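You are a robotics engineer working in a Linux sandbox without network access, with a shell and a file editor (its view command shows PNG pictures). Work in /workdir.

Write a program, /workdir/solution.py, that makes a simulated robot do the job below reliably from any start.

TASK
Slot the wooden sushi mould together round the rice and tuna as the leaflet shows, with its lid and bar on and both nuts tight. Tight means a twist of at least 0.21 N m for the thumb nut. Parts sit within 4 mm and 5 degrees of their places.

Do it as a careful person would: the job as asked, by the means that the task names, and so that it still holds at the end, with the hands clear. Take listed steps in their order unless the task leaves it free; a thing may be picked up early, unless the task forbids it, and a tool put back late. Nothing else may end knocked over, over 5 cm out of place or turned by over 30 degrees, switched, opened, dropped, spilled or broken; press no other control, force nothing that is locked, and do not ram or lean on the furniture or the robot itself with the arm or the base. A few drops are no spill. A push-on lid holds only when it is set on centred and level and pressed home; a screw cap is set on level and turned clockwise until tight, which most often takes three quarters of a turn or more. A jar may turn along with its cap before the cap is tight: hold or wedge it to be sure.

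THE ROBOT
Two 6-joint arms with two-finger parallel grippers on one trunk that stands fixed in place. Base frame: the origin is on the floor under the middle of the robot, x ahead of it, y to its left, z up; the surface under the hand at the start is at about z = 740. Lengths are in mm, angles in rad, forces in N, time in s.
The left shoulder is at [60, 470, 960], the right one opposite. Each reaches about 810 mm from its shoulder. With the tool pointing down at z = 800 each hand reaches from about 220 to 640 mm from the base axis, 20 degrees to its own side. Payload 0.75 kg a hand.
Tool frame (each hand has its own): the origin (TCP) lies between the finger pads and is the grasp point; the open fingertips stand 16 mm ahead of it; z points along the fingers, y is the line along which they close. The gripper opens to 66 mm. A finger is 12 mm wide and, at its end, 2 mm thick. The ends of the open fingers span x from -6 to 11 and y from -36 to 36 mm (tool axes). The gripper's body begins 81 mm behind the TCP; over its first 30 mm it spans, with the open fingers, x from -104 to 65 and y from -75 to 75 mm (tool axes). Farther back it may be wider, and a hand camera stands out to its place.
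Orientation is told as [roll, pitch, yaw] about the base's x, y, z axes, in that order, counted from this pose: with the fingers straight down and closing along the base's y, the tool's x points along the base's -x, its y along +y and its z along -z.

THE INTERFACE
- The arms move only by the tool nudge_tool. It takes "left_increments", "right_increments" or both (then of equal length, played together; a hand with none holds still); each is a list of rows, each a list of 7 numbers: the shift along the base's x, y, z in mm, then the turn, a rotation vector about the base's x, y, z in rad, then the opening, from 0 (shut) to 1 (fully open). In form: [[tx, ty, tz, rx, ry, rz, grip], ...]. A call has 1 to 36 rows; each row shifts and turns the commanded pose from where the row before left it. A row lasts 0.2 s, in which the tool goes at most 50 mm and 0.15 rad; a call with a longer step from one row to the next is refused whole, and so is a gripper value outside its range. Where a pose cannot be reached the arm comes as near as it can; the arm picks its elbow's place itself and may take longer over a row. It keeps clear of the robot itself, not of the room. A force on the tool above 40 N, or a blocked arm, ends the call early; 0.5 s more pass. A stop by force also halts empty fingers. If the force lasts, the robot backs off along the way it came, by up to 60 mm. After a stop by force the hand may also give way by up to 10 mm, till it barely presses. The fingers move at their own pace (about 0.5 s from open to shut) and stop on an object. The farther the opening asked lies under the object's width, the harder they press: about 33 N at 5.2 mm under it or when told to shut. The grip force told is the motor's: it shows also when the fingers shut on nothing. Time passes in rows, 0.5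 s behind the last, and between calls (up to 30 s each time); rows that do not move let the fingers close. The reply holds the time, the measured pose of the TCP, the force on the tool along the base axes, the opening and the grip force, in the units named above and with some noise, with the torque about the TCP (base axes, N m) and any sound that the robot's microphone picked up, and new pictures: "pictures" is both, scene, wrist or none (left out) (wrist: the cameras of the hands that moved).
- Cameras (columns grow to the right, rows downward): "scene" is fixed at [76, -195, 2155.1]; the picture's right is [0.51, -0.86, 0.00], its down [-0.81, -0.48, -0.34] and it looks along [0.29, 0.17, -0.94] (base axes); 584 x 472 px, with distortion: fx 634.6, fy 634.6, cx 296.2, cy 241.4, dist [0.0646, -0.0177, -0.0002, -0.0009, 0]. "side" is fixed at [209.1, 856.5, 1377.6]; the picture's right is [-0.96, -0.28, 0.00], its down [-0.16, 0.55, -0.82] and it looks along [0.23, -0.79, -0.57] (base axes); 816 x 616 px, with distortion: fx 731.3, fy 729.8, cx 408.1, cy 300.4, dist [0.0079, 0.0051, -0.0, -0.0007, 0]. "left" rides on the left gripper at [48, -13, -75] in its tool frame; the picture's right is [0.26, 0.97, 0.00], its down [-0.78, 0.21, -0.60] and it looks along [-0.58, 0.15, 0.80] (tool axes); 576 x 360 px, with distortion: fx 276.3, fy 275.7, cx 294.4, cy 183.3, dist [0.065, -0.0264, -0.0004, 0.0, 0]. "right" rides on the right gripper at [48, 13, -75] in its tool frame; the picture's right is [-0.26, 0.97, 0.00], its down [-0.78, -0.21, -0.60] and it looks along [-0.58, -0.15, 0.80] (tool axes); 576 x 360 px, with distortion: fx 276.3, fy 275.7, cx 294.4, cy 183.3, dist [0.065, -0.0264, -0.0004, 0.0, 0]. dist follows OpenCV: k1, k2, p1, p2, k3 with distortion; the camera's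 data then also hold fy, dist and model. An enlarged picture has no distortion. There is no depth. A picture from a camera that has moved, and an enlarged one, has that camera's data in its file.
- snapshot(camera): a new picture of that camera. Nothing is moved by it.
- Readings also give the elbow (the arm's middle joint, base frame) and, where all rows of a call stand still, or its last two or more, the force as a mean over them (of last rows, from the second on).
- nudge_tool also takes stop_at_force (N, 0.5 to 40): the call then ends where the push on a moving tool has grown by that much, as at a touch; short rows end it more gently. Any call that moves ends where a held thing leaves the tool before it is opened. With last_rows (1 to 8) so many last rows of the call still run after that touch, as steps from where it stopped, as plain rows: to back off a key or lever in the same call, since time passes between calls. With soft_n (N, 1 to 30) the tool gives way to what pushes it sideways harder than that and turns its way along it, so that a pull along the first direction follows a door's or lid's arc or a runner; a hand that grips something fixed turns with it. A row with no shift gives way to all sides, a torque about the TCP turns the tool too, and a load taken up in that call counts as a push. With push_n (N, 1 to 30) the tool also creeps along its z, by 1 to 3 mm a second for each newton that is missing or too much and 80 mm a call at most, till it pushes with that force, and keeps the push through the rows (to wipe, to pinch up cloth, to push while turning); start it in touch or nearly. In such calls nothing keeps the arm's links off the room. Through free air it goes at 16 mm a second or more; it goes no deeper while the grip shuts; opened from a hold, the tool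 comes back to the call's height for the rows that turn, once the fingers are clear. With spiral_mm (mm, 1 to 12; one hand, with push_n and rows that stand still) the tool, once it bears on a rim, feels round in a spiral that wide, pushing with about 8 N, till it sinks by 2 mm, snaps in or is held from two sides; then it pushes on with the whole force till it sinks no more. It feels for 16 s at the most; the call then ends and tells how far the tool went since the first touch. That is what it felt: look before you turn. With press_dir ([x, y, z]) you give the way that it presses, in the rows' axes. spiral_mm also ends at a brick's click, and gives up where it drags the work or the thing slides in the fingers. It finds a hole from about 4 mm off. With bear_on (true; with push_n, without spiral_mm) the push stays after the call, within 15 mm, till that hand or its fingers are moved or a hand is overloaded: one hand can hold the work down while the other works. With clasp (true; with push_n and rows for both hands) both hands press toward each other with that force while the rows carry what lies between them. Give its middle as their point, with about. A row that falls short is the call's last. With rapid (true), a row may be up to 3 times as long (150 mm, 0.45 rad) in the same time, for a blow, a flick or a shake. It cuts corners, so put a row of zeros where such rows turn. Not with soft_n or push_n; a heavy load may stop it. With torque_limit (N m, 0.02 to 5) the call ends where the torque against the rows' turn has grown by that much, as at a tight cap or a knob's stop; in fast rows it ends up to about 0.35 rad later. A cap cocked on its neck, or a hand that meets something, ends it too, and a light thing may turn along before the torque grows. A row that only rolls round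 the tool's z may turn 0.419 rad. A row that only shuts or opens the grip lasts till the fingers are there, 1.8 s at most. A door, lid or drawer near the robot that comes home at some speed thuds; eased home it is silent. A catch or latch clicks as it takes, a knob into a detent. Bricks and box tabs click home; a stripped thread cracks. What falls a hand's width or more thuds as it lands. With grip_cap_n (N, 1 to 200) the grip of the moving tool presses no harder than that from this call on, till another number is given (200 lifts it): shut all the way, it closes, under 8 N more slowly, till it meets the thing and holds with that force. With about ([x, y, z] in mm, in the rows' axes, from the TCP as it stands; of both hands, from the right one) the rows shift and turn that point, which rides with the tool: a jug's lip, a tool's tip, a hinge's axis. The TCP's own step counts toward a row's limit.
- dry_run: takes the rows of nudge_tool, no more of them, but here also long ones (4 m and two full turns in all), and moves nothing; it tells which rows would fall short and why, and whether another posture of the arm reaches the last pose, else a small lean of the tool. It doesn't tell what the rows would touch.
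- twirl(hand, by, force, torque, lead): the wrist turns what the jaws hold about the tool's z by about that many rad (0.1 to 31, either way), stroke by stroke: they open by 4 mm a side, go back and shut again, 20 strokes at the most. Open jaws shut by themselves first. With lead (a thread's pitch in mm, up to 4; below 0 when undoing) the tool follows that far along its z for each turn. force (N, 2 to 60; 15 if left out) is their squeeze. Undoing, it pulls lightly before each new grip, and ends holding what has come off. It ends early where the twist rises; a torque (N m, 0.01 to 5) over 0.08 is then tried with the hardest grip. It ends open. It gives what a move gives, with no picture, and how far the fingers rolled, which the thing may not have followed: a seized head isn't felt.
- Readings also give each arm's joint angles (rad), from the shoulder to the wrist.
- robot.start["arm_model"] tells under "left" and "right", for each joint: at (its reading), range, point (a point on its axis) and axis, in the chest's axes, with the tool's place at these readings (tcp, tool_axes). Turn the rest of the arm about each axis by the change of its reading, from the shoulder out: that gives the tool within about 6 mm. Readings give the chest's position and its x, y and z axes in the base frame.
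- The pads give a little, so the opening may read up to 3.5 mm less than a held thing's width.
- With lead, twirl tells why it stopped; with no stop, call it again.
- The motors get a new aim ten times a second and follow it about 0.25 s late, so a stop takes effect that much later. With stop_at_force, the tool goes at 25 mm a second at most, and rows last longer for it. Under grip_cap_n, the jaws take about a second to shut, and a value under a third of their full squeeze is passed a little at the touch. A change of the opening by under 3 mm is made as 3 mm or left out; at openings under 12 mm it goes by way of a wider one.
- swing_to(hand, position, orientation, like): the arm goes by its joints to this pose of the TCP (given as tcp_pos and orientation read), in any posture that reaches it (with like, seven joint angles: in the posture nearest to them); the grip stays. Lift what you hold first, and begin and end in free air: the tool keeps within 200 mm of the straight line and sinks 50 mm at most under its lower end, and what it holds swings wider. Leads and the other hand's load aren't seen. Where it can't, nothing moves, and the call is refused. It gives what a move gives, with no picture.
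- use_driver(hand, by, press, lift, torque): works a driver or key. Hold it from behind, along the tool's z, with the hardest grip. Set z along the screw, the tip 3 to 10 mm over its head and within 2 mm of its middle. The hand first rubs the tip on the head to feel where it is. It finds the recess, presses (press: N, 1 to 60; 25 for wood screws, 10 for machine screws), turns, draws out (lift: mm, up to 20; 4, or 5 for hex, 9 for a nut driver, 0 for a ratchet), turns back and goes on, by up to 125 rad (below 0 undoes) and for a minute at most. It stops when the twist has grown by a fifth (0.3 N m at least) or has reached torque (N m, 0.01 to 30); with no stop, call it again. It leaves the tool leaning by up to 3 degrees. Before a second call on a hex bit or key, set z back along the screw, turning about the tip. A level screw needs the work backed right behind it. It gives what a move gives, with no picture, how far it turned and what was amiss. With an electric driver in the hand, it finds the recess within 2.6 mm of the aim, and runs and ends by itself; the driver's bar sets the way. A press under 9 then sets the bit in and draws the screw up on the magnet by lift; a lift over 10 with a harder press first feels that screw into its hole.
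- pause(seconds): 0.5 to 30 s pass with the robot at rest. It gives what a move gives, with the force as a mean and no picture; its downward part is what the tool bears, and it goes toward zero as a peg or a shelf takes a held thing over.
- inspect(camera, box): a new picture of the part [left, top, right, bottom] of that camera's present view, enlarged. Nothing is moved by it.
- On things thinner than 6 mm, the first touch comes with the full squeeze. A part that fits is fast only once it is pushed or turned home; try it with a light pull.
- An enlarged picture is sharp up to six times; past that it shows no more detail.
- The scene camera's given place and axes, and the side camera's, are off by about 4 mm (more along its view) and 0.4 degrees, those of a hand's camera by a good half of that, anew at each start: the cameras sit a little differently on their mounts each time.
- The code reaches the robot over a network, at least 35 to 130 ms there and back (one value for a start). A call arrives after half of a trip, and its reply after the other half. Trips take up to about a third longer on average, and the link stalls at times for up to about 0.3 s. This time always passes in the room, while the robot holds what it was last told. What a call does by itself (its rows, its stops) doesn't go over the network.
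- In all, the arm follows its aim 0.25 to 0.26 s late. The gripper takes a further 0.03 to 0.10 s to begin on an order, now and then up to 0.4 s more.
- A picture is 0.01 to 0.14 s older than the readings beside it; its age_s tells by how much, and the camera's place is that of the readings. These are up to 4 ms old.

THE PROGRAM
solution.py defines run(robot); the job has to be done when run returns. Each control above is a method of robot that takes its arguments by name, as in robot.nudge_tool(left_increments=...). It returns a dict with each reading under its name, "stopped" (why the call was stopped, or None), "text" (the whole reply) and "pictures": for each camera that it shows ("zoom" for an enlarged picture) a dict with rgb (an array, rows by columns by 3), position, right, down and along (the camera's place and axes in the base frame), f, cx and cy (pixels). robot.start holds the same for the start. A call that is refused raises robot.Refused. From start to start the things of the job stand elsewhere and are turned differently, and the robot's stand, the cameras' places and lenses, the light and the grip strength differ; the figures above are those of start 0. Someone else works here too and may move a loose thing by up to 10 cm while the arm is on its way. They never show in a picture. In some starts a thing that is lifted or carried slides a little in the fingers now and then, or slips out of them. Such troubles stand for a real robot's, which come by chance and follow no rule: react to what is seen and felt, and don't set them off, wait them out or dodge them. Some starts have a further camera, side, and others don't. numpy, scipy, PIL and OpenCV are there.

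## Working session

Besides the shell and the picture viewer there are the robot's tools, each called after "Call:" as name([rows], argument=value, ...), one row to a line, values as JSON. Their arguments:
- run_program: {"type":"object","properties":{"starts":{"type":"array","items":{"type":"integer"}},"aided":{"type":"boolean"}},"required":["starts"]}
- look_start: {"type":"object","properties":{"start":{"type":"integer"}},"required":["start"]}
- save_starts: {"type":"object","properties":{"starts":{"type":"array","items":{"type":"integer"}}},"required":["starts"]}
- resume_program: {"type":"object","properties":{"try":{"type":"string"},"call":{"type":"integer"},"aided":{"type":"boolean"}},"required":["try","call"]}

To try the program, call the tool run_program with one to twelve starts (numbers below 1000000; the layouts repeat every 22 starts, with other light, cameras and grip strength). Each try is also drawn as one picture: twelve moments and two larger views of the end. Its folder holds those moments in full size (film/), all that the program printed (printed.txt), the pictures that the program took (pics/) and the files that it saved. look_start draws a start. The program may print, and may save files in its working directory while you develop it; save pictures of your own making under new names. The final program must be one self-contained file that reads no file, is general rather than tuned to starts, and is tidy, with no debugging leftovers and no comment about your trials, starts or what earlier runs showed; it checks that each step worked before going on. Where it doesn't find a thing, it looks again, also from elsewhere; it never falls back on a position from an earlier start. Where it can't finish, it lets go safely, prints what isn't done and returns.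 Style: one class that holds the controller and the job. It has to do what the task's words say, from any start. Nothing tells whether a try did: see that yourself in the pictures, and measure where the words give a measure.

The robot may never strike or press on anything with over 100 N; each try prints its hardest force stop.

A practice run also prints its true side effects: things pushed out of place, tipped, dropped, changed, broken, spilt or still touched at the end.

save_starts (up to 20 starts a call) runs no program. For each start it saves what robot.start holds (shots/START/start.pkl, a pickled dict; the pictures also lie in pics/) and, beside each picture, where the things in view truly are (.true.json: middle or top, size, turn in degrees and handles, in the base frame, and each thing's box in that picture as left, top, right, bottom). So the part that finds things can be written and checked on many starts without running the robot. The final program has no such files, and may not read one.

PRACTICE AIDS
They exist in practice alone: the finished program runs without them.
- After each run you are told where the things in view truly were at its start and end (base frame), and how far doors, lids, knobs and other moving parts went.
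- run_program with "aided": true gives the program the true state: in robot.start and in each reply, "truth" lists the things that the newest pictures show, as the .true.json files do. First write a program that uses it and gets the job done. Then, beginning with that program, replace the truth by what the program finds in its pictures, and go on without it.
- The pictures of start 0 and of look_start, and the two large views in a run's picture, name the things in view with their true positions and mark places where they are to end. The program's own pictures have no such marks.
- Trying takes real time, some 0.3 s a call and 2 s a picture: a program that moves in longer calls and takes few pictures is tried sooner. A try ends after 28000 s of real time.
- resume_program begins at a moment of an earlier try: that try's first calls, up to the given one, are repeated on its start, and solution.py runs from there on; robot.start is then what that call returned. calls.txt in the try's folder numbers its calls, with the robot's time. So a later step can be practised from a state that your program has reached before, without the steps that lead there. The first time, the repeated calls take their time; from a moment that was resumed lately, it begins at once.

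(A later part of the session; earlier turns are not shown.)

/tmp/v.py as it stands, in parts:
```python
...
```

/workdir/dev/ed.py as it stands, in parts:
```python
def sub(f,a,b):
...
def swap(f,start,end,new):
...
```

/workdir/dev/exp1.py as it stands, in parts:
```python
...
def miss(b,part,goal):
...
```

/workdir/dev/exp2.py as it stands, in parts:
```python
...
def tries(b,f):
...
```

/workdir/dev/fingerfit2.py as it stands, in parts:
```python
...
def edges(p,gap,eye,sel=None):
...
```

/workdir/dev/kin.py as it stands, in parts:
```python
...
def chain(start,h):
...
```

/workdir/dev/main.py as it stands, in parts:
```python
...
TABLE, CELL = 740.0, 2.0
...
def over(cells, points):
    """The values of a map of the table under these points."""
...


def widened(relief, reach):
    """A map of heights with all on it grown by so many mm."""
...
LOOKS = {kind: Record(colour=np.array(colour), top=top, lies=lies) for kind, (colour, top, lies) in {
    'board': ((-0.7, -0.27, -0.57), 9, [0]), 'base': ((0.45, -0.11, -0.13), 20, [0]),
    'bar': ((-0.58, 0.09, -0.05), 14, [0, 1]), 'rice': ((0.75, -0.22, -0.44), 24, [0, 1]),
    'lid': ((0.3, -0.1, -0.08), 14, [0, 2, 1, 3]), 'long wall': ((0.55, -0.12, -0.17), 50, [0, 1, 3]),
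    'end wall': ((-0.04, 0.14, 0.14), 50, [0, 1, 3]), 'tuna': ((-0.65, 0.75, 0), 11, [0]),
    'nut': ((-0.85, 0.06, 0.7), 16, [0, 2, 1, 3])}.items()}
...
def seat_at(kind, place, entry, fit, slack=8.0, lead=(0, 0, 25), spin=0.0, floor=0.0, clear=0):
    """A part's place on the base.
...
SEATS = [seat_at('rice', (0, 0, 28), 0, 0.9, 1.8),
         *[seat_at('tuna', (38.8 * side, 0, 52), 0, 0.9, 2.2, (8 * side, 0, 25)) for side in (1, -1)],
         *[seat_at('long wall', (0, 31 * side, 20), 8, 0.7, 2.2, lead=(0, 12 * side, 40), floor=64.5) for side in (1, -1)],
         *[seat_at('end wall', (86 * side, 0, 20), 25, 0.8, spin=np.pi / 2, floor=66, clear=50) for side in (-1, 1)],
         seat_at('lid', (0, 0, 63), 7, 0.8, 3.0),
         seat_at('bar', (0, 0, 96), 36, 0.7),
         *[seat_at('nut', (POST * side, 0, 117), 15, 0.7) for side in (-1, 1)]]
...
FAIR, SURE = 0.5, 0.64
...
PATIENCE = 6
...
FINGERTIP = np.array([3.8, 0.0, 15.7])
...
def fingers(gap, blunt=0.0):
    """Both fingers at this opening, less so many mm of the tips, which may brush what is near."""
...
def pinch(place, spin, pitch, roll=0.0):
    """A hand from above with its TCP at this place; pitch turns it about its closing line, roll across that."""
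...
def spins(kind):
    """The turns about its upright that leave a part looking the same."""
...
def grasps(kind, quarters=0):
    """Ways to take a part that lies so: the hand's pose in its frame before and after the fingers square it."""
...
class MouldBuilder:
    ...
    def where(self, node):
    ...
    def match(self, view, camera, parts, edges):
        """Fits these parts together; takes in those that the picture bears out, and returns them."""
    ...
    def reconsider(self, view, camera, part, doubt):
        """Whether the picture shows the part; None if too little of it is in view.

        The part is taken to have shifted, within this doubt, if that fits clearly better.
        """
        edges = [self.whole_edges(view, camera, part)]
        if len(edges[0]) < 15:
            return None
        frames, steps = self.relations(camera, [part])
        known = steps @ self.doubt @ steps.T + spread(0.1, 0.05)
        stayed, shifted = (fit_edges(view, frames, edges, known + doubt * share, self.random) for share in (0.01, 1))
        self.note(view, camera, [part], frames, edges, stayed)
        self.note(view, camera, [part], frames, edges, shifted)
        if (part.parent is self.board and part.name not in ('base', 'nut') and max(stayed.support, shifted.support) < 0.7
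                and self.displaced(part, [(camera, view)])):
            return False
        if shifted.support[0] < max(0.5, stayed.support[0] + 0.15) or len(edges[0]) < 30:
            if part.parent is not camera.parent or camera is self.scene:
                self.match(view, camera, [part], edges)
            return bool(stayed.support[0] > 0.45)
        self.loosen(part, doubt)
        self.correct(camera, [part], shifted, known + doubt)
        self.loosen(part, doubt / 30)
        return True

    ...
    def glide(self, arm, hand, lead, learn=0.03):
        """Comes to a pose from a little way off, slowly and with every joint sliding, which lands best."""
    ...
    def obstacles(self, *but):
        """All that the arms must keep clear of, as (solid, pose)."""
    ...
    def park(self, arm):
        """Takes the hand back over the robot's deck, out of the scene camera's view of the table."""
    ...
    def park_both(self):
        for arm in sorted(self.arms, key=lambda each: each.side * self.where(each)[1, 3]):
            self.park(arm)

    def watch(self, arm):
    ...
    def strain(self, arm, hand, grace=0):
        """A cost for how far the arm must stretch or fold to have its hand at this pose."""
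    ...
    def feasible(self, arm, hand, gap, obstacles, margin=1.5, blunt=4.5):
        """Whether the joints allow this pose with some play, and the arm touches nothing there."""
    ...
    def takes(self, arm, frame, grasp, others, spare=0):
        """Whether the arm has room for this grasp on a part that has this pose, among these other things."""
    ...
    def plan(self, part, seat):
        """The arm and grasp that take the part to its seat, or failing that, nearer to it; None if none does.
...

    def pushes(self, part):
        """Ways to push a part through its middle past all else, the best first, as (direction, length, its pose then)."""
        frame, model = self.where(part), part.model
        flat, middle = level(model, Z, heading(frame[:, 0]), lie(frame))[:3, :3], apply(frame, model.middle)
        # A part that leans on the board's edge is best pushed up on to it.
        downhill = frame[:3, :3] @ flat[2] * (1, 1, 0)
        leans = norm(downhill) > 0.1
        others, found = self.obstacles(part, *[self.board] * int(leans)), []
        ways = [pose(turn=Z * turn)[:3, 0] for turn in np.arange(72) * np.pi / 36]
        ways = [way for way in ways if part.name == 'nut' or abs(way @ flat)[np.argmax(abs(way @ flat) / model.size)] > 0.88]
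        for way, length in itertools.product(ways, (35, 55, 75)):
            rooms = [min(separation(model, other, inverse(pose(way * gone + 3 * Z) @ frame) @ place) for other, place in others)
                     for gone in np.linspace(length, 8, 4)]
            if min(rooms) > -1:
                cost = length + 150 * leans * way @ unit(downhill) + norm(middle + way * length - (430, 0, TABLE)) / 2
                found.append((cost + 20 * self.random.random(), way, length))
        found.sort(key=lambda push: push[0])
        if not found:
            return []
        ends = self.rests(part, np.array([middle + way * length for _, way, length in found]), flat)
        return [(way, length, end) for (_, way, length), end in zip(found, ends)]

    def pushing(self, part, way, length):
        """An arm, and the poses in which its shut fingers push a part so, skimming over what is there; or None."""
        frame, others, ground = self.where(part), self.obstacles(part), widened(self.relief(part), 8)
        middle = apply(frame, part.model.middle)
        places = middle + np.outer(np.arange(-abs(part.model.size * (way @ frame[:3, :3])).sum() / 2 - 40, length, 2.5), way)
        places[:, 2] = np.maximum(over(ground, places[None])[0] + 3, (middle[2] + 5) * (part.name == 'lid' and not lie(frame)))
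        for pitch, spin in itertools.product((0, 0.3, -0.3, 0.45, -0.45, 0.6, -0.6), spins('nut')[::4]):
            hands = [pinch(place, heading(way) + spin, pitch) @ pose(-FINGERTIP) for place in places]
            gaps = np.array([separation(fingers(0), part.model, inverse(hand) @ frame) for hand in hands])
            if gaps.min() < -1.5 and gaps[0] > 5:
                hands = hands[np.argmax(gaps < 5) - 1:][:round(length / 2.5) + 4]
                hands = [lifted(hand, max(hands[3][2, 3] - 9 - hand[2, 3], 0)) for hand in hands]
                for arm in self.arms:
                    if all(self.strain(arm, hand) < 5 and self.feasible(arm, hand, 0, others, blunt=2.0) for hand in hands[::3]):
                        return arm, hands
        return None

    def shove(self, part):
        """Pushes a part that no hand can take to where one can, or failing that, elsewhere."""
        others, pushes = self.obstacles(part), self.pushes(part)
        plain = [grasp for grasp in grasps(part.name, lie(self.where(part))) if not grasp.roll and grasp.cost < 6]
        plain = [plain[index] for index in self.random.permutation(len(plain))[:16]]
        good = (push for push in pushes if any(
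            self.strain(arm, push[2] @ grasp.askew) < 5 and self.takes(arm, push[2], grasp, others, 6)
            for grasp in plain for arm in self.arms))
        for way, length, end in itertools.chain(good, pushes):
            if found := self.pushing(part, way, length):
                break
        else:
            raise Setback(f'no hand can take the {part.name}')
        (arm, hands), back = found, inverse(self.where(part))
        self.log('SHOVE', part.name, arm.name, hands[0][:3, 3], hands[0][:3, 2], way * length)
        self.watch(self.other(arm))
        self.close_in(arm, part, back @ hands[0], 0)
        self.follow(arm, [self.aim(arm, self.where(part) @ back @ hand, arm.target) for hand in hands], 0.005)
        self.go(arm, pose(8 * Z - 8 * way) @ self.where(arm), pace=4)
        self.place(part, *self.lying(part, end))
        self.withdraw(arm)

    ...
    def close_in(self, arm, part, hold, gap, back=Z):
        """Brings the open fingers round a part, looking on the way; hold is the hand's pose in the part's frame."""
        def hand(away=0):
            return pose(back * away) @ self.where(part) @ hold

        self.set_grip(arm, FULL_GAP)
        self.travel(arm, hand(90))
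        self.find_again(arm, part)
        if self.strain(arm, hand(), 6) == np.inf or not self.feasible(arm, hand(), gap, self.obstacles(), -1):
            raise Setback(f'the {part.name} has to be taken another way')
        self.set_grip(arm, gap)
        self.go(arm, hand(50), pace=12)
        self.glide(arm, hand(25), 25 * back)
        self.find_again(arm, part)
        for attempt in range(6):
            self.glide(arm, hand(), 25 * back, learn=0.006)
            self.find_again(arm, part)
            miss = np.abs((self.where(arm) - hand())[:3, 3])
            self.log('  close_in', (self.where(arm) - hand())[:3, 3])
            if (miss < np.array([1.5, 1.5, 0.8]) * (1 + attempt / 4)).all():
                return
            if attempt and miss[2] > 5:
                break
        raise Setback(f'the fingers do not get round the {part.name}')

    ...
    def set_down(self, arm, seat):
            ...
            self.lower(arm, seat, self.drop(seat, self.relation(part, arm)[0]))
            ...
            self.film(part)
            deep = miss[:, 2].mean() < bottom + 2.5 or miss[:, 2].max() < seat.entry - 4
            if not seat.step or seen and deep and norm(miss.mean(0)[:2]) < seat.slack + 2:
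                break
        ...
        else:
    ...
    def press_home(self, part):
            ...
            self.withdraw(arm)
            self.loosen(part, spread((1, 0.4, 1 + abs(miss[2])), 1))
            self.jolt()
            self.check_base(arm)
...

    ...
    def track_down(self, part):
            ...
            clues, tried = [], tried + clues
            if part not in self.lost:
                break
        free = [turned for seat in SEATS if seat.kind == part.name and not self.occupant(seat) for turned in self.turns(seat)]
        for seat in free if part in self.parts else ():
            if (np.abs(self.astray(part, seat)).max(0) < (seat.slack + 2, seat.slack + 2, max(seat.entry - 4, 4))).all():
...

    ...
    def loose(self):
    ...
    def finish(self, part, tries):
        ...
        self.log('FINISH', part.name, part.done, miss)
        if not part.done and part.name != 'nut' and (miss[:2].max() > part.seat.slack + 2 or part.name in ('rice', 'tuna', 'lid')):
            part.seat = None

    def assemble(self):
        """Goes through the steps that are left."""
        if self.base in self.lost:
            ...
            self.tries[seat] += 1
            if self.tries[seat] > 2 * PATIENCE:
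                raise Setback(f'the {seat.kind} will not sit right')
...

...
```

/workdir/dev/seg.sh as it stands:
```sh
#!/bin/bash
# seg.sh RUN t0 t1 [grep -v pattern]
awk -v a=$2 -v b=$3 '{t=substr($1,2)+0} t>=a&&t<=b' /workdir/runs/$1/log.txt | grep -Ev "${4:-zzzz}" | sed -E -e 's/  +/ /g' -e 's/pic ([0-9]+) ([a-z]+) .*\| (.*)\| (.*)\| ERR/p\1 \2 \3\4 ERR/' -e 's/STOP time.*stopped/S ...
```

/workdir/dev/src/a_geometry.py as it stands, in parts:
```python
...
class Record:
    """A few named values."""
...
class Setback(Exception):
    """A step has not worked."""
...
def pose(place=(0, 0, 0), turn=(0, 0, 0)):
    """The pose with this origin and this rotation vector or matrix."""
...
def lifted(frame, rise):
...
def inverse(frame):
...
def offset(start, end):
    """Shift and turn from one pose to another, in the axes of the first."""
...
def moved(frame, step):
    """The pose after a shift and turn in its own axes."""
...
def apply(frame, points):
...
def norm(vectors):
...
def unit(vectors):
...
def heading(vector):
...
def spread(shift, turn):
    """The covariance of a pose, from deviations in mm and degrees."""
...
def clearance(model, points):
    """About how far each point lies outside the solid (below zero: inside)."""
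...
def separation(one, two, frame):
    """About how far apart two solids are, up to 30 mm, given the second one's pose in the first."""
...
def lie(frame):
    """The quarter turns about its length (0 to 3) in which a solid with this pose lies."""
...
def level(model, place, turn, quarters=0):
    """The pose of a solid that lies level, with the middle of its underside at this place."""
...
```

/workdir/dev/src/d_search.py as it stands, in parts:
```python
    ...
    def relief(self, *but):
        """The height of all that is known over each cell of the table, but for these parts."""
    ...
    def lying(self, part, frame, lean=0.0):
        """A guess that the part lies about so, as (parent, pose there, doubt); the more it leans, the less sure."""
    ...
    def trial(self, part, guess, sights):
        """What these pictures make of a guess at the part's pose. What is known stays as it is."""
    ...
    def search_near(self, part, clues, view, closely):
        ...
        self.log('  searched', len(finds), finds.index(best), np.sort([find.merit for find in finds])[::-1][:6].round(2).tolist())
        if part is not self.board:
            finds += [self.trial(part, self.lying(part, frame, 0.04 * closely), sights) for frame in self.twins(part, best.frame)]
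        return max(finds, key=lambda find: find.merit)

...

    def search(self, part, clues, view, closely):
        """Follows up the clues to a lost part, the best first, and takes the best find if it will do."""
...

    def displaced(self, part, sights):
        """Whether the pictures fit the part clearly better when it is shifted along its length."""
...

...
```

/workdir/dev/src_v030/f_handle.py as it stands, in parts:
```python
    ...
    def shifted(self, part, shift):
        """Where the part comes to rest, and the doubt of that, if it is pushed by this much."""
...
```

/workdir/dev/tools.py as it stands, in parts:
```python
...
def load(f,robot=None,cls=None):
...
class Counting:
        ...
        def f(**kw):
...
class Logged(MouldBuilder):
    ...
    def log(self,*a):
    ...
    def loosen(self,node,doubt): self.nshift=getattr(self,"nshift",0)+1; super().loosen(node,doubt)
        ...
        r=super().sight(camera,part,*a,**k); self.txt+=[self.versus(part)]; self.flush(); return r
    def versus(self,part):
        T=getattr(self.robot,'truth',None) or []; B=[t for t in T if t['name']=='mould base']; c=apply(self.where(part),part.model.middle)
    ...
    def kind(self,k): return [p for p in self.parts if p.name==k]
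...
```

```bash
cd /workdir; bash dev/seg.sh 033_start17 92 121 "slide" 200 | head -24; echo; bash dev/seg.sh 033_start17 752 870 "FINISH|sits" 190 | head -60; python dev/v.py 033_start17 3 520 s747 s698 s860 2>&1 | tail -1
```

```text
[93] clues tuna [(0.59, [540.0, 476.0], 0), (0.18, [542.0, 430.0], 0), (0.15, [540.0, 522.0], 0)]
[93] travel left [417.8 544.3 976.1] room 26 try 1 
[100] travel right [ 349.3 91.1 1056.5] room 26 try 1 
[105] pic 26 scene boa77/230 bas63/312 bar75/95 ric85/35 lid64/66 lon66/80 lon60/80 end62/44 end64/44 tun75/33 nut67/25 nut63/24 |
[105] pic 27 left boa70/95 bas55/23 ric63/39 lid48/82 tun57/25 |
[105] pic 28 right boa71/95 bas46/21 bar76/88 ric79/39 lid55/49 tun58/40 |
[105] pic 29 scene
[105] pic 30 left
[105] searched 23 0 [0.53, 0.53, 0.51, 0.5, 0.41, 0.39]
[105] find 0.54 0.588405 [541.4 473.9 754.5] [-0.0, 0.02, 1.0]
[105] FOUND tuna closely [541.2 473.7 754.5] merit 0.54 up [0.0, 0.02, 1.0] ERR[-1.7 1.5 2.3] yaw 0.8 tilt 1.1/0
[105] ready? 167.72 [ 49.9 -133.8 8.6] [ 0. 0.1 96.5]
[105] route 6.34 [27. 26. 22. 24. 20. 16. 16. 16. 16. 16. 16. 17. 18. 22. 26. 30. 34.] [ 49.9 -133.8 252.6] [ 129.3 -227. 471.2]
[105] post left 0.65 0.4
[105] post right 0.16 0.2
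[105] stage 17
[111] travel left [499.1 62.7 903.7] room -22 try 3 
[117] STOP None ['left hand out of reach, approached as far as the arm can: row 28 (row 28: the arm would meet the other arm; short by 11.0 mm and 0.0 rad)'] [66.1, 66.1] []
[117] SETBACK the left arm was stopped on its way
[117] pic 31 right
[117] MARK setback0 call 60
[117] travel right [ 70. -190. 1010.] room -20 try 1 
[118] STOP None ['right hand out of reach, approached as far as the arm can: row 1 (row 1: the arm would meet the other arm; short by 3.0 mm and 0.0 rad)'] [66.1, 66.1] []
[118] SETBACK the right arm was stopped on its way

[755] p179 left end68/155 end68/155  ERR[-0.2 0.9 1.3] yaw -0.2 tilt 1.1/1
[755] p180 right end76/41 end76/41  ERR[-0.4 0.6 1. ] yaw -0.3 tilt 0.9/1
[755] RELEASED end wall True [ 0.2 -0.3 14.9 0.6 -0.9 -0.3]
[758] travel right [240.1 61.8 872. ] room 26 try 1 
[766] press 5 [-1.8 3.9 -7.3] [-3.3, -6.8, 16.1]
[771] press [ -3.3 6. -13.9] [2.9, 14.8, 0.7]
[777] p181 left bas54/707 bas55/707  ERR[-0.2 -0.2 -0. ] yaw 0.1 tilt 0.2/0
[777] SHIFTED left end wall [-0.4 -1. 1.8 -3.3 3.8 1.6]
[777] p182 left end30/153 end67/153  ERR[0.3 1.2 0.7] yaw 0.3 tilt 4.2/5
[777] p183 right end76/89 end77/89  ERR[0.1 0.5 0.4] yaw 0.5 tilt 4.4/5
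[777] PRESSED end wall True [ 0.1 -0.9 16.4 -3.1 2.9 1.5]
[781] travel right [307.5 59.7 874.5] room 25 try 1 
[789] press 9 [ -0.6 3.1 -16.5] [-0.5, 2.8, 10.2]
[794] press [ 0.4 4.5 -17.4] [2.9, 12.2, 2.4]
[800] p184 left bas51/685 bas51/685  ERR[0.1 0. 0. ] yaw 0.1 tilt 0.2/0
[800] p185 left end65/150 end38/150  ERR[-1.9 0.5 16.4] yaw 2.5 tilt 4.4/0
[800] SHIFTED right end wall [ 0.1 0. -17.3 -0.4 0.1 0. ]
[800] p186 right end61/33 end61/33  ERR[-1.1 1.2 -0.9] yaw 2.5 tilt 4.8/0
[800] PRESSED end wall True [-0.7 -1.8 -0.9 -3.5 3.1 1.5]
[800] MARK seat6 call 469
[800] MARK seat6 call 469
[800] MARK seat6 call 469
[800] MARK seat6 call 469
[800] MARK seat6 call 469
[800] MARK seat6 call 469
[800] MARK seat6 call 469
[800] MARK seat6 call 469
[800] MARK seat6 call 469
[800] MARK seat6 call 469
[800] MARK seat6 call 469
[800] SETBACK the end wall will not sit right
[800] MARK setback4 call 469
[806] LOST end wall
[806] travel right [ 70. -190. 1010.] room 26 try 1 
[813] travel left [ 70. 190. 1010.] room 26 try 1 
[820] clues end wall [(0.14, [724.0, 490.0], 0), (0.13, [746.0, 644.0], 0), (0.12, [724.0, 596.0], 0), (0.08, [770.0, -184.0], 1)]
[820] travel left [349.2 182.2 976.1] room 26 try 1 
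[828] travel right [297.8 -78. 975.5] room 26 try 1 
[833] pic 187 scene boa80/268 bas55/257 bar76/95 lid64/66 lon62/73 lon53/57 end47/37 tun65/23 tun66/27 nut65/25 nut64/24 |
[833] pic 188 left boa82/31 bas59/328 lon46/64 lon54/90 end52/51 tun49/40 tun74/26 |
[833] pic 189 right boa80/137 bas53/191 bar82/69 ric57/25 lon61/79 lon70/77 tun64/45 tun47/35 |
[833] pic 190 scene
[833] pic 191 left
[833] searched 16 1 [0.7, 0.7, 0.68, 0.66, 0.37, 0.37]
[833] find 0.7 0.3 [279.1 60.8 784.9] [-0.0, 0.0, 1.0]
[833] FOUND end wall closely [279. 60.7 784.9] merit 0.7 up [-0.0, -0.0, 1.0] ERR[-0.5 0.7 1.4] yaw 0.9 tilt 0.2/0
[833] ADOPTED end wall
[833] travel right [ 70. -190. 1010.] room 26 try 1 
[842] travel left [ 70. 190. 1010.] room 26 try 1 
[849] pic 192 right
[849] p193 scene bas58/1084 bas58/1084  ERR[ 0.1 -0.2 0. ] yaw 0.1 tilt 0.1/0
[849] p194 scene bar76/247 bar80/247  ERR[-0.4 2.1 0.9] yaw 0.2 tilt 0.9/0
[849] displaced? 0.66 [0.66, 0.67, 0.28, 0.27, 0.26, 0.29, 0.28, 0.24]
[849] p195 scene lid68/222 lid67/222  ERR[-2.9 2.7 2.4] yaw -0.0 tilt 22.2/20
[849] p196 scene nut73/108 nut71/108  ERR[2. 1.7 0. ] yaw 21.7 tilt 0.5/0
[849] p197 scene nut72/90 nut72/90  ERR[1.3 2.7 0.3] yaw 89.9 tilt 0.5/0
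[849] travel left [417.9 183.3 984. ] room 26 try 1 
[859] travel right [ 419. -233.2 983.3] room 26 try 1 
[868] p198 left lon54/96 lon46/96  ERR[-0.1 -0.4 0.4] yaw 0.1 tilt 1.5/1
[868] p199 right lon60/92 lon56/92  ERR[-0. -0.2 0.6] yaw 0.1 tilt 1.3/1
```

```bash
cd /workdir; bash dev/seg.sh 033_start32 806 826 "MARK" 170 | tail -7;echo; bash dev/seg.sh 033_start14 585 602 "MARK" 170 | tail -6; echo;  bash dev/seg.sh 033_start37 225 241 "MARK" 170 | tail -6; bash dev/seg.sh 033_start37 300 315 "MARK" 170 | tail -6; echo;  bash dev/seg.sh 033_start33 85 101 "MARK" 170 | tail -5; grep "FOUND base\|clues base\|find.* 81" runs/033_start33/log.txt runs/033_start32/log.txt| cut -c1-200; echo; bash dev/seg.sh 033_start6 463 501 "MARK" 170 | tail -14; bash dev/seg.sh 033_start37 1100 1135 "MARK" 170
```

```text
[813] FINISH end wall True [0.4 0.2 0.7]
[813] PLAN end wall right cost 3.2 direct [ 7.9 -0. 51. ] pitch -0.75 roll 0 lie 0 gap 28
[816] travel right [ 556.6 -127. 889.9] room 24 try 1 
[820] p208 right end72/27 end70/27  ERR[1.2 0.3 0.9] yaw -0.0 tilt 0.7/0
[826] displaced? 0.47 [0.51, 0.48, 0.37, 0.57, 0.4, 0.39, 0.34, 0.4]
[826] p209 right end63/71 end66/71  ERR[1.2 0.2 0.9] yaw -0.0 tilt 0.7/0
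[826] SETBACK the end wall is not where it was

[592] travel right [ 556.4 -114.2 890.3] room 26 try 1 
[596] displaced? 0.5 [0.48, 0.52, 0.44, 0.23, 0.44, 0.16, 0.39, 0.0]
[596] p145 right end64/36 end64/36  ERR[ 2.1 0.4 -0.3] yaw -0.1 tilt 0.4/0
[602] displaced? 0.57 [0.46, 0.65, 0.44, 0.66, 0.36, 0.46, 0.35, 0.53]
[602] p146 right end60/86 end66/86  ERR[ 2.1 0.4 -0.3] yaw -0.1 tilt 0.4/0
[602] SETBACK the end wall is not where it was

[228] travel left [520. 294.7 856.9] room 26 try 1 
[232] p51 left tun88/59 tun87/59  ERR[ 1.7 -1. 1.8] yaw -0.2 tilt 0.4/0
[238] p52 left tun86/79 tun82/79  ERR[ 1.7 -1. 1.8] yaw -0.2 tilt 0.4/0
[241] displaced? 0.63 [0.72, 0.6, 0.71, 0.61, 0.56, 0.36, 0.55, 0.36]
[241] p53 left tun68/98 tun68/98  ERR[ 1.7 -1. 1.8] yaw -0.2 tilt 0.4/0
[241] SETBACK the tuna is not where it was
[301] travel left [494.9 408. 856.2] room 26 try 1 
[307] p73 left tun80/59 tun68/59  ERR[ 1.8 -0. 1.3] yaw -1.1 tilt 1.6/0
[312] p74 left tun78/83 tun66/83  ERR[ 1.8 -0.1 1.4] yaw -1.1 tilt 1.6/0
[315] displaced? 0.61 [0.7, 0.57, 0.69, 0.58, 0.46, 0.32, 0.44, 0.26]
[315] p75 left tun67/93 tun69/93  ERR[ 1.8 -0.1 1.4] yaw -1.1 tilt 1.6/0
[315] SETBACK the tuna is not where it was

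[85] travel left [483.9 48.9 904.3] room 26 try 1 
[92] p26 left bas67/124 bas65/124  ERR[ 3.6 -1.8 1.8] yaw 0.7 tilt 0.1/0
[97] p27 left bas57/198 bas47/198  ERR[ 3.6 -1.8 1.6] yaw 0.7 tilt 0.1/0
[101] p28 left bas55/187 bas43/187  ERR[ 3.7 -1.8 1.7] yaw 0.7 tilt 0.1/0
[101] SETBACK the base is not where it was
runs/033_start33/log.txt:[11]   clues base [(0.54, [354.0, 38.0], 0), (0.23, [284.0, 108.0], 0), (0.22, [322.0, -44.0], 0)]
runs/033_start33/log.txt:[11]   find 0.6 0.5448601 [355.3  37.8 813.2] [0.0, 0.0, 1.0]
runs/033_start33/log.txt:[11] FOUND base  [355.1  37.6 812.7] merit 0.6 up [0.0, 0.0, 1.0] ERR[-5.9  2.6 -2.3] yaw 1.0 tilt 0.2/0
runs/033_start33/log.txt:[119]   clues base [(0.55, [356.0, 36.0], 0), (0.23, [296.0, 110.0], 0), (0.21, [326.0, -46.0], 0)]
runs/033_start33/log.txt:[128]   find 0.63 0.5496729 [359.   36.1 815. ] [0.0, -0.0, 1.0]
runs/033_start33/log.txt:[128] FOUND base closely [359.   36.2 814.9] merit 0.63 up [0.0, -0.0, 1.0] ERR[ 3.9 -1.9  2.1] yaw 0.7 tilt 0.2/0
runs/033_start32/log.txt:[12]   clues base [(0.5, [330.0, 154.0], 0), (0.21, [484.0, 148.0], 0), (0.2, [298.0, 80.0], 0)]
runs/033_start32/log.txt:[12]   find 0.42 0.49521783 [322.8 154.9 813.2] [-0.05, 0.02, 1.0]
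runs/033_start32/log.txt:[87]   clues base [(0.5, [358.0, 146.0], 0), (0.21, [302.0, 74.0], 0), (0.2, [304.0, 230.0], 0)]
runs/033_start32/log.txt:[98]   find 0.62 0.5037712 [360.3 145.9 813.3] [-0.0, 0.0, 1.0]
runs/033_start32/log.txt:[98] FOUND base closely [360.3 146.2 813.1] merit 0.62 up [-0.0, 0.0, 1.0] ERR[360.3 146.2 747.1] yaw -0.0 tilt 0.2/0

[480] pic 86 left ERR[ 1.5 -0.9 1.6] yaw -0.5 tilt 16.7/16
[483] pic 87 left ERR[ 1.5 -0.9 1.6] yaw -0.5 tilt 16.7/16
[483] close_in [-2. 0. -2.]
[486] pic 88 left ERR[ 1.5 -0.9 1.6] yaw -0.5 tilt 16.7/16
[486] close_in [-0.9 0.4 -1.9]
[490] pic 89 left ERR[ 1.5 -0.9 1.6] yaw -0.5 tilt 16.7/16
[490] close_in [ 0.9 -0.7 1.8]
[494] pic 90 left ERR[ 1.5 -0.9 1.6] yaw -0.5 tilt 16.7/16
[494] close_in [-0.9 -1. -1.7]
[497] pic 91 left ERR[ 1.5 -0.9 1.6] yaw -0.5 tilt 16.7/16
[497] close_in [-1. 0.1 -1.9]
[501] pic 92 left ERR[ 1.5 -0.9 1.6] yaw -0.5 tilt 16.7/16
[501] close_in [1.2 0. 2.9]
[501] SETBACK the fingers do not get round the tuna
[1104] p256 left bas61/716 bas63/716  ERR[-0.1 -0.9 -0. ] yaw 0.3 tilt 0.1/0
[1104] p257 left bar72/173 bar69/173  ERR[0.4 0.9 0.5] yaw -0.5 tilt 4.0/4
[1104] p258 right bar63/133 bar65/133  ERR[0.4 0.9 0.5] yaw -0.5 tilt 4.0/4
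[1104] PRESSED bar True [ 1.3 -0.4 9.5 1.1 -4. 0.2]
[1108] travel right [273.4 85.9 910.4] room 26 try 1 
[1116] press 17 [1. 1. 1.2] [-5.9, -16.7, 29.7]
[1119] STOP stopped in row 11 (right hand): the force on the tool passed its limit at 40 N (the readings are from after the stop); the commanded pose is now the measured 
[1119] press [ 0.9 1.8 -1.3] [0.4, 2.7, 0.1]
[1125] p259 left bas61/712 bas60/712  ERR[ 0.3 0.4 -0. ] yaw 0.0 tilt 0.1/0
[1125] p260 left bar71/176 bar71/176  ERR[0.4 1. 0.8] yaw 0.4 tilt 3.2/3
[1125] p261 right bar62/123 bar61/123  ERR[0.4 0.8 0.7] yaw 0.4 tilt 3.3/3
[1125] PRESSED bar True [ 1. -0.3 7.7 1.5 -3. 0.4]
[1125] sits bar [ 1.3 1.5 15.8]
[1125] FINISH bar False [ 1.3 1.5 15.8]
[1128] travel right [273.4 31.9 904.9] room 26 try 1 
```

```bash
cd /workdir; bash dev/seg.sh 033_start37 960 1180 "MARK|^.{5,7} p[0-9]|pic|close_in|travel" 150 | awk '/PLAN bar/{f=1} f' | head -50; grep -c "PRESSED bar" runs/033*/log.txt; grep "RELEASED bar" runs/033*/log.txt | cut -c1-120
```

```text
runs/033_start14/log.txt:2
runs/033_start17/log.txt:0
runs/033_start19/log.txt:2
runs/033_start21/log.txt:0
runs/033_start32/log.txt:2
runs/033_start33/log.txt:2
runs/033_start34/log.txt:1
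runs/033_start35/log.txt:2
runs/033_start37/log.txt:5
runs/033_start38/log.txt:1
runs/033_start6/log.txt:1
runs/033_start9/log.txt:2
runs/033_start14/log.txt:[1149]   RELEASED bar True [-0.9  0.2  9.8  1.9  4.4 -0.1]
runs/033_start19/log.txt:[851]   RELEASED bar True [ 0.7  0.2  9.7 -0.2 -3.9  0.2]
runs/033_start32/log.txt:[1130]   RELEASED bar True [ 0.4 -0.1  9.7 -0.3 -4.1 -0.4]
runs/033_start33/log.txt:[919]   RELEASED bar True [-0.1 -0.2 10.8 -0.3  4.4  0.3]
runs/033_start34/log.txt:[893]   RELEASED bar True [ 0.2  0.3  8.8 -0.5  3.7 -0.2]
runs/033_start35/log.txt:[928]   RELEASED bar True [ 0.3  0.1 11.4 -0.4  4.1  0.1]
runs/033_start37/log.txt:[1033]   RELEASED bar True [ 0.4 -0.5 12.9 -1.9 -3.9  0.1]
runs/033_start38/log.txt:[855]   RELEASED bar True [-0.6 -0.2 15.7  0.4 -1.8 -0.2]
runs/033_start6/log.txt:[1283]   RELEASED bar True [ 0.7  0.1  7.8  0.  -3.  -0.5]
runs/033_start9/log.txt:[1144]   RELEASED bar True [ 1.1  0.2 11.4 -0.4 -3.8 -0.1]
```

```bash
cd /workdir; bash dev/seg.sh 033_start37 985 1180 "MARK|pic|close_in|travel" 150 | head -50; echo;  bash dev/seg.sh 033_start35 890 975 "MARK|pic|close_in|travel" 150 | head -30
```

```text
[998] hold [True] 25.3 [ 42.4 0. -20.5 53.6 -0. -171.8]
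[1005] hold [True, True] 25.3 [ 42.9 0.5 -22. -52.6 -5.2 171.9]
[1009] hold [True, True] 25.3 [ 43.6 0.5 -22. -52.4 -5.1 171.8]
[1009] align 0 [0.1 1.2 0.7] [1.3 0.7 1.4]
[1018] hold [True, True] 25.3 [ 43.5 0.6 -22.3 -52.4 -5.1 171.8]
[1018] align 2 [0.2 0.4 1.3] [0. 0.4 1.1]
[1020] lower 36 [ 0.1 0.3 -0.1] [0.1 0.6 0.5] [0.7, -0.4, 2.7]
[1021] lower 31 [0.5 0.1 0.3] [0.5 0.6 0.9] [0.7, 1.0, 3.6]
[1022] lower 27 [0.8 0.2 0.6] [0.8 0.3 1.2] [1.9, -1.0, 3.6]
[1023] lower 22 [ 0.9 -0.2 1.1] [0.9 0.5 1.7] [0.2, -1.2, 3.9]
[1024] lower 18 [ 1.1 -0.2 2.1] [1.2 0.7 3. ] [0.2, -0.9, 4.6]
[1025] lower 13 [ 1.1 -0.1 1.8] [1.1 0.2 2.7] [0.0, -1.0, 5.4]
[1026] lower 9 [ 1.2 -0.3 2.8] [1.2 0.7 3.6] [0.1, -1.4, 6.5]
[1026] lower 9 [ 1.2 -0.3 2.8] [1.2 0.7 3.6] [0.1, -1.4, 6.5]
[1026] SHIFTED right bar [ 0.9 0.1 2. 0.1 -3. -0.1]
[1026] hold [True, True] 25.1 [ 42.2 0.2 -23. -46.9 -3.3 173.5]
[1026] down [ 0.8 -0.7 13.6] [ 1.6 0.9 24. ] bottom 0
[1026] excess -115.53
[1026] excess -115.53
[1026] excess -115.53
[1033] RELEASED bar True [ 0.4 -0.5 12.9 -1.9 -3.9 0.1]
[1047] press 5 [ 0.3 1.6 -0. ] [-2.0, -8.7, 21.8]
[1052] press [ 0.2 1.8 -0. ] [0.2, -3.0, 9.1]
[1058] SHIFTED left bar [ 0.2 0.2 -2.6 0.8 -0.4 0.1]
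[1058] PRESSED bar True [ 0.9 -0.5 10.5 -1.2 -4.3 0.1]
[1069] press 9 [1.7 0.3 1. ] [-2.4, -8.1, 22.0]
[1074] press [1.8 0.6 1.2] [2.0, 4.0, 11.0]
[1080] PRESSED bar True [ 1.1 -0.6 10.3 0. -4.1 0.2]
[1093] press 13 [0.9 1.3 0.3] [-4.4, -16.0, 26.6]
[1098] press [0.7 1.5 0.5] [-0.2, -1.8, 12.8]
[1104] PRESSED bar True [ 1.3 -0.4 9.5 1.1 -4. 0.2]
[1116] press 17 [1. 1. 1.2] [-5.9, -16.7, 29.7]
[1119] STOP stopped in row 11 (right hand): the force on the tool passed its limit at 40 N (the readings are from after the stop); the commanded pose 
[1119] press [ 0.9 1.8 -1.3] [0.4, 2.7, 0.1]
[1125] PRESSED bar True [ 1. -0.3 7.7 1.5 -3. 0.4]
[1125] sits bar [ 1.3 1.5 15.8]
[1125] FINISH bar False [ 1.3 1.5 15.8]
[1137] press 5 [ 1.4 -2. -8.7] [2.7, 0.9, 15.2]
[1142] press [-1.7 -0.7 -8.7] [4.8, 5.8, 2.5]
[1148] SHIFTED left bar [-0.1 -0. -6.7 -0.1 3. -0.6]
[1148] PRESSED bar True [ 1.1 0.2 0.7 1.2 0. -0.2]
[1148] sits bar [1.2 0.7 1. ]
[1148] FINISH bar True [1.2 0.7 1. ]
[1148] PLAN nut right cost 0.0 direct [ 0. 0. 19.7] pitch 0.0 roll 0 lie 0 gap 46
[1171] hold [True] 28.3 [ 0.5 0. -18.7 0. -0.1 0. ]

[892] hold [True, True] 25.1 [ 7.7 0.1 -19.3 0.6 -42.7 -0.3]
[896] hold [True, True] 25.1 [ 7.8 0.1 -19.3 0.6 -42.7 -0.3]
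[896] align 0 [0.7 3.4 1.6] [0.7 3. 1.5]
[909] hold [True, True] 25.1 [ 7.6 0.1 -19.3 0.7 -42.7 -0.3]
[909] align 3 [0.5 0.6 0.4] [0.4 0.9 0.2]
[910] lower 36 [-0.1 0.8 0.5] [0.1 0.9 0.6] [0.4, -0.7, 3.5]
[912] lower 31 [-0.5 0.7 2.4] [0.6 0.9 3. ] [0.9, 0.1, 4.3]
[912] lower 31 [-0.5 0.7 2.4] [0.6 0.9 3. ] [0.9, 0.1, 4.3]
[916] lower 31 [-0.2 0. -1. ] [0.2 0.5 1. ] [-1.1, 0.0, -5.9]
[917] lower 27 [-0.2 -0.7 1.2] [0.2 0.9 2.2] [0.1, -1.4, 2.9]
[918] lower 22 [-0.3 0.5 1.6] [0.4 0.8 3.1] [2.1, -2.1, 2.9]
[920] lower 18 [0.3 0.7 1.6] [0.3 0.7 2.1] [0.6, 0.2, 4.0]
[921] lower 13 [0.1 0.6 1.6] [0.2 1. 1.9] [0.2, -0.2, 4.5]
[922] lower 9 [-0.4 0.1 3. ] [0.5 0.7 3.5] [-1.1, 3.6, 5.9]
[922] lower 9 [-0.4 0.1 3. ] [0.5 0.7 3.5] [-1.1, 3.6, 5.9]
[922] SHIFTED left bar [-1. -0. -0.6 -0.3 4.4 -0.2]
[922] hold [True, True] 25.1 [ 8.5 0. -19.3 0.3 -47.3 -0.3]
[922] down [-0.2 -0.1 11.6] [ 1.2 0.9 22.7] bottom 0
[922] excess -109.98
[922] excess -109.98
[922] excess -109.98
[928] RELEASED bar True [ 0.3 0.1 11.4 -0.4 4.1 0.1]
[943] press 5 [ -1.4 -1.2 -13.6] [1.2, -1.9, 7.9]
[948] press [ -2.9 -0.7 -15.5] [-3.9, 6.0, 0.4]
[953] SHIFTED right bar [ 0.1 0. -9.8 0.1 -3.2 -0.6]
[953] PRESSED bar True [-0.3 -0.1 1.6 -0.3 0.8 -0.5]
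[964] press 9 [ 1.2 -2.9 -1.9] [-2.7, 6.4, 13.4]
[969] press [ 2.2 -4.7 -1.9] [-4.6, 9.0, 7.6]
[974] PRESSED bar True [ 0.3 0.1 0.1 -0.2 0. -0.2]
[974] sits bar [0.3 0.5 0.2]
```

```bash
cd /workdir; bash dev/seg.sh 033_start35 905 929 "MARK|lower|excess" 110 | grep "p[0-9]"; n=$(bash dev/seg.sh 033_start35 928 929 x 110 | grep -o "p[0-9]* right" | head -1 | tr -dc 0-9); python dev/v.py 033_start35 1 1150 r$n
```

```text
[909] p207 left bar75/71 bar76/71  ERR[-0.1 -0.5 1.2] yaw 0.1 tilt 0.2/0
[909] p208 right bar80/119 bar82/119  ERR[-0. -0.3 1.1] yaw 0.1 tilt 0.3/0
[922] p209 right bas63/673 bas63/673  ERR[-0.2 0. -0. ] yaw 0.4 tilt 0.1/0
[922] p210 left bar33/65 bar66/65  ERR[0. 0.1 0.6] yaw 0.1 tilt 4.2/4
[922] p211 right bar73/123 bar74/123  ERR[-0. -0.2 0.6] yaw 0.1 tilt 4.4/4
[928] p212 right bar76/166 bar75/166  ERR[-0.5 -0.4 -0.2] yaw 0.5 tilt 4.0/4
[928] p213 left bar59/64 bar57/64  ERR[ 0. -0.8 0.4] yaw 0.5 tilt 4.1/4
```

View /tmp/m.png

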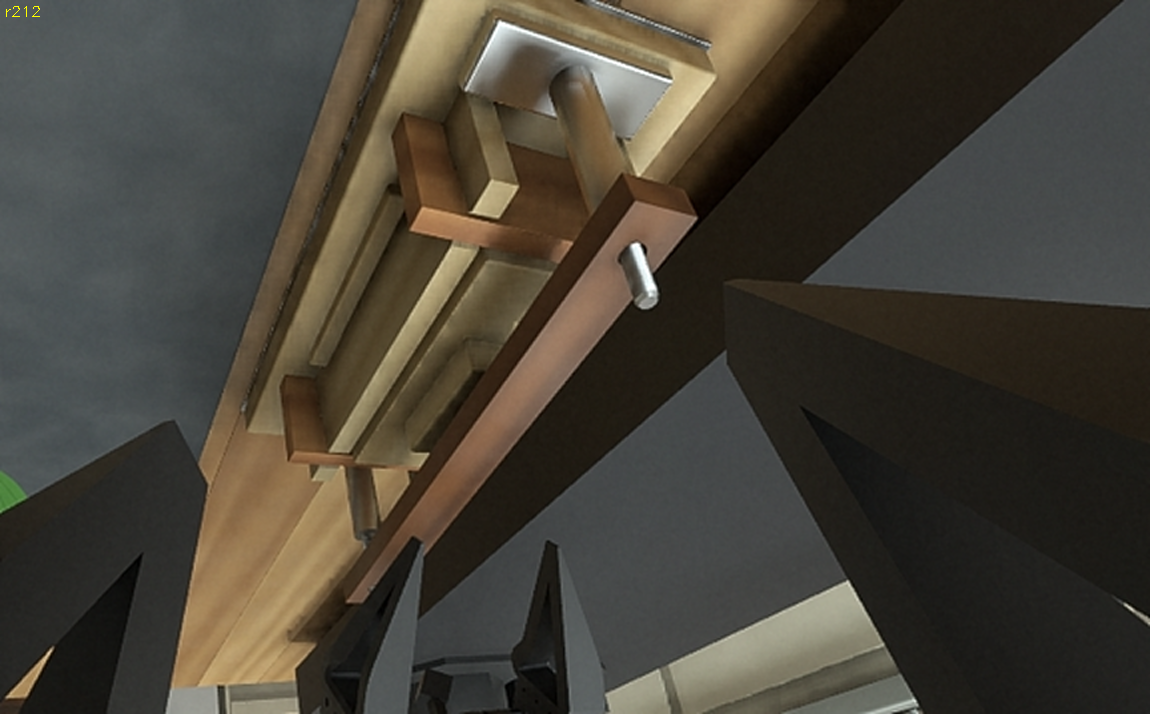

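```bash
cd /workdir/dev; cat > e.py <<'E'
from ed import *
S='src/d_search.py'
# parking
sub(M,"""        for arm in sorted(self.arms, key=lambda each: each.side * self.where(each)[1, 3]):
            self.park(arm)
""","""        first, second = sorted(self.arms, key=lambda each: each.side * self.where(each)[1, 3])
        with contextlib.suppress(Setback):
            self.park(first)
        self.park(second)
        self.park(first)
""")
sub(J,"""            if part not in self.lost:
                break
        free =""","""            if part not in self.lost:
                break
        self.park_both()
        free =""")
# pressing
sub(H,"""            self.loosen(part, spread((1, 0.4, 1 + abs(miss[2])), 1))
""","""            self.place(part, self.base, moved(part.seat.goal, miss / 2), spread((1, 0.5, 1), 1) + np.diag(miss ** 2) / 2)
""")
sub(J,"""        if not part.done and part.name != 'nut' and (miss[:2].max() > part.seat.slack + 2 or part.name in ('rice', 'tuna', 'lid')):
            part.seat = None
""","""        if not part.done and part.name != 'nut' and (miss[:2].max() > part.seat.slack + 2 or part.name in ('rice', 'tuna', 'lid')):
            part.seat = None
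        elif not part.done and tries % 2:
            raise Setback(f'the {part.name} is not home')
""")
sub(J,"if self.tries[seat] > 2 * PATIENCE:","if self.tries[seat] % 8 == 0:")
# reconsider
sub(D,"""        if (part.parent is self.board and part.name not in ('base', 'nut') and max(stayed.support, shifted.support) < 0.7
                and self.displaced(part, [(camera, view)])):
            return False
        if shifted.support[0] < max(0.5, stayed.support[0] + 0.15) or len(edges[0]) < 30:
            if part.parent is not camera.parent or camera is self.scene:
                self.match(view, camera, [part], edges)
            return bool(stayed.support[0] > 0.45)
""","""        best, still = max(stayed.support[0], shifted.support[0]), bool(stayed.support[0] > 0.45)
        if part in self.loose() and part.parent is self.board and best < 0.7 and self.displaced(part, [(camera, view)], best):
            return False
        if shifted.support[0] < max(FAIR, stayed.support[0] + (0.15 if still else 0.1)) or len(edges[0]) < 30:
            if part.parent is not camera.parent or camera is self.scene:
                self.match(view, camera, [part], edges)
            return still
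""")
swap(S,"    def displaced(","    def versus",'''    def displaced(self, part, sights, merit):
        """Whether the pictures fit the part clearly better than with this merit when it is shifted along its length."""
        frame = self.where(part)
        finds = [self.trial(part, self.lying(part, frame @ pose(X * part.model.size[0] * share)), sights)
                 for share in np.linspace(-0.4, 0.4, 9)]
        self.log('  displaced?', merit, [(round(float(f.merit), 2), round(offset(frame, f.frame)[0])) for f in finds if f.merit > merit - 0.05])
        return any(find.merit > max(merit + 0.04, FAIR) and abs(offset(frame, find.frame)[0]) > 10 for find in finds)

''')
swap(S,"        if part is not self.board:\n            finds +=","    def search(self",'''        for _ in range(3 * (part is not self.board)):
            twins = [self.trial(part, self.lying(part, frame, 0.04 * closely), sights) for frame in self.twins(part, best.frame)]
            before, best = best, max([best, *twins], key=lambda find: find.merit)
            if best.merit < before.merit + 0.03:
                break
        return best

    def twins(self, part, frame):
        """Poses that look much like this one: shifted along its long edges, turned over, or tipped the other way."""
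        middle = frame @ pose(part.model.middle)
        along = np.outer((-0.2, -0.1, 0.1, 0.2), part.model.size[0] * frame[:3, 0])
        nudges = 12 * np.array([X, -X, Y, -Y])
        rests = self.rests(part, middle[:3, 3] + np.r_[along, nudges], frame[:3, :3])
        found = [*(pose(shift) @ frame for shift in along), middle @ pose(turn=X * np.pi) @ pose(-part.model.middle),
                 *rests[:4], *(pose(-nudge) @ each for nudge, each in zip(nudges, rests[4:]))]
        return [each for each in found if lie(each) in LOOKS[part.name].lies]

''')
sub(H,"""        for attempt in range(6):
            self.glide(arm, hand(), 25 * back""","""        for attempt in range(8):
            self.glide(arm, hand(), 25 * back""")
sub(C,"seat_at('bar', (0, 0, 96), 36, 0.7),","seat_at('bar', (0, 0, 96), 36, 0.7, floor=122),")
sub(H,"""            deep = miss[:, 2].mean() < bottom + 2.5 or miss[:, 2].max() < seat.entry - 4
""","""            deep = miss[:, 2].max() < max(bottom + 6 * (miss[:, 2].mean() < bottom + 2.5), seat.entry - 4)
""")
swap(H,"    def pushes(","    def shove(",'''    def pushes(self, part):
        """Ways to push a part past all else, the best first: through which point, which way, how far, and its end pose."""
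        frame, model = self.where(part), part.model
        flat, middle = level(model, Z, heading(frame[:, 0]), lie(frame))[:3, :3], apply(frame, model.middle)
        # A part that leans on the board's edge is best pushed up on to it.
        downhill = frame[:3, :3] @ flat[2] * (1, 1, 0)
        leans = norm(downhill) > 0.1
        others, found = self.obstacles(part, *[self.board] * int(leans)), []
        for turn, length, aside in itertools.product(np.arange(48) * np.pi / 24, (35, 55, 75), (0, -0.42, 0.42)):
            way, lever = pose(turn=Z * turn)[:3, 0], aside * model.size[0] * flat[:, 0]
            face = 1 if aside else np.argmax(abs(way @ flat) / model.size)
            if part.name != 'nut' and abs(way @ flat)[face] < 0.88 or aside and model.size[0] < 100:
                continue
            swing = np.cross(lever, way) / (lever @ lever + model.size[0] ** 2 / 12)
            steps = [pose(middle + lever + way * gone + 3 * Z, swing * gone) @ pose(-middle - lever)
                     for gone in np.linspace(length, 8, 4)]
            if all(separation(model, other, inverse(step @ frame) @ place) > -1 for step in steps for other, place in others):
                place = apply(steps[0], middle)
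                cost = length + 150 * leans * way @ unit(downhill) + norm(place - (430, 0, TABLE)) / 2 + 100 * abs(aside)
                found.append(Record(cost=cost + 20 * self.random.random(), through=middle + lever, way=way, length=length,
                                    place=place, turn=steps[0][:3, :3] @ flat))
        if found:
            places, turns = np.array([push.place for push in found]), np.array([push.turn for push in found])
            for push, end in zip(found, self.rests(part, places, turns)):
                push.end = end
        return sorted(found, key=lambda push: push.cost)

    def pushing(self, part, push, ground):
        """An arm, and the poses in which its shut fingers push a part so, skimming over the ground; or None."""
        frame, others = self.where(part), self.obstacles(part)
        places = push.through + np.outer(np.arange(-200, push.length, 2.5), push.way)
        touch = np.argmax(clearance(part.model, apply(inverse(frame), places)) < 1)
        places = places[touch - 14:touch + round(push.length / 2.5)]
        places[:, 2] = np.maximum(over(ground, places[None])[0] + 3, (push.through[2] + 5) * (part.name == 'lid' and not lie(frame)))
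        for pitch, spin, arm in itertools.product((0, 0.3, -0.3, 0.5, -0.5, 0.75, -0.75), spins('nut')[[0, 4, 8, 12, 2, 6, 10, 14]], self.arms):
            tips = pinch((0, 0, 0), heading(push.way) + spin, pitch) @ pose(-FINGERTIP)
            if all(self.strain(arm, pose(place) @ tips) < 5 for place in places[[9, -1]]):
                hands = [pose(place) @ tips for place in places]
                gaps = np.array([separation(fingers(0), part.model, inverse(hand) @ frame) for hand in hands[:20]])
                if gaps.min() < -1.5 and gaps[0] > 5:
                    hands = hands[np.argmax(gaps < 5) - 1:][:round(push.length / 2.5) + 4]
                    hands = [lifted(hand, max(hands[3][2, 3] - 9 - hand[2, 3], 0)) for hand in hands]
                    if all(self.feasible(arm, hand, 0, others, blunt=2.0) for hand in hands[::3]):
                        return arm, hands
        return None

''')
swap(H,"        others, pushes = self.obstacles(part), self.pushes(part)","        (arm, hands), back =",'''        others, ground, pushes = self.obstacles(part), widened(self.relief(part), 8), self.pushes(part)
        plain = [grasp for grasp in grasps(part.name, lie(self.where(part))) if not grasp.roll and grasp.cost < 11]
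        plain = [plain[index] for index in self.random.permutation(len(plain))[:24]]
        good = (push for push in pushes if any(
            self.strain(arm, push.end @ grasp.askew) < 5 and self.takes(arm, push.end, grasp, others, 6)
            for grasp in plain for arm in self.arms))
        for push in itertools.chain(good, pushes):
            if found := self.pushing(part, push, ground):
                break
        else:
            raise Setback(f'no hand can take the {part.name}')
''')
sub(H,"hands[0][:3, 2], way * length)","hands[0][:3, 2], push.way * push.length, push.through - self.where(part)[:3, 3])")
sub(H,"pose(8 * Z - 8 * way) @","pose(8 * Z - 8 * push.way) @")
sub(H,"self.place(part, *self.lying(part, end))","self.place(part, *self.lying(part, push.end))")
E
python e.py; python build.py; cat > t.py <<'E'
from tools import *
class Stop(Exception): pass
def test(f,kind,i=0):
    b,_=load(f); part=b.kind(kind)[i]; b.log=lambda *a: print(*a)
    def stop(*a): raise Stop()
    b.watch=stop; t=time.time()
    print('plan',b.plan(part,next(s for s in SEATS if s.kind==kind)) is not None,round(time.time()-t,1)); t=time.time()
    pushes=[]
    op=b.pushing
    def pushing(part,push,g): pushes.append(push); return op(part,push,g)
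    b.pushing=pushing
    try: b.shove(part)
    except Stop: print('ok',len(pushes),round(time.time()-t,1), pushes[-1].end[:3,3], np.degrees(heading(pushes[-1].end[:,0])))
    except Setback as e: print(e,round(time.time()-t,1)); return
    b.place(part,*b.lying(part,pushes[-1].end)); print('then',b.plan(part,next(s for s in SEATS if s.kind==kind)) is not None)
test('../runs/033_start21/state/setback1.pkl','bar')
b,_=load('../runs/033_start6/state/setback0.pkl'); i=[p.seat is None for p in b.kind('tuna')].index(True)
test('../runs/033_start6/state/setback0.pkl','tuna',i)
b,_=load('../runs/032_start2/state/ready.pkl'); i=[p.seat is None for p in b.kind('tuna')].index(True)
test('../runs/032_start2/state/ready.pkl','tuna',i)
E
python t.py
```

```text
plan False 0.1
no hand can take the bar 3.1
plan False 0.0
SHOVE tuna left [693.3 390.6 757.9] [ 0.3  0.  -1. ] [-34.7  -4.6   0. ] [1.6 0.1 5.3]
ok 1 0.5 [622.2 381.2 749.8] -93.4556846193168
PLAN tuna left cost 2.3 direct [-6.1  0.  20.9] pitch 0.15 roll -0.1 lie 0 gap 62
then True
plan False 1.8
SHOVE tuna left [559.4 406.3 768.4] [ 0.  0. -1.] [-32.3  13.4   0. ] [ 0.1 -0.1  5.5]
ok 1 0.9 [480.1 443.3 740.4] 0.5550765561566346
PLAN tuna left cost 1.8 direct [ 3.1  0.  20.9] pitch 0.15 roll -0.1 lie 0 gap 62
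then True
```

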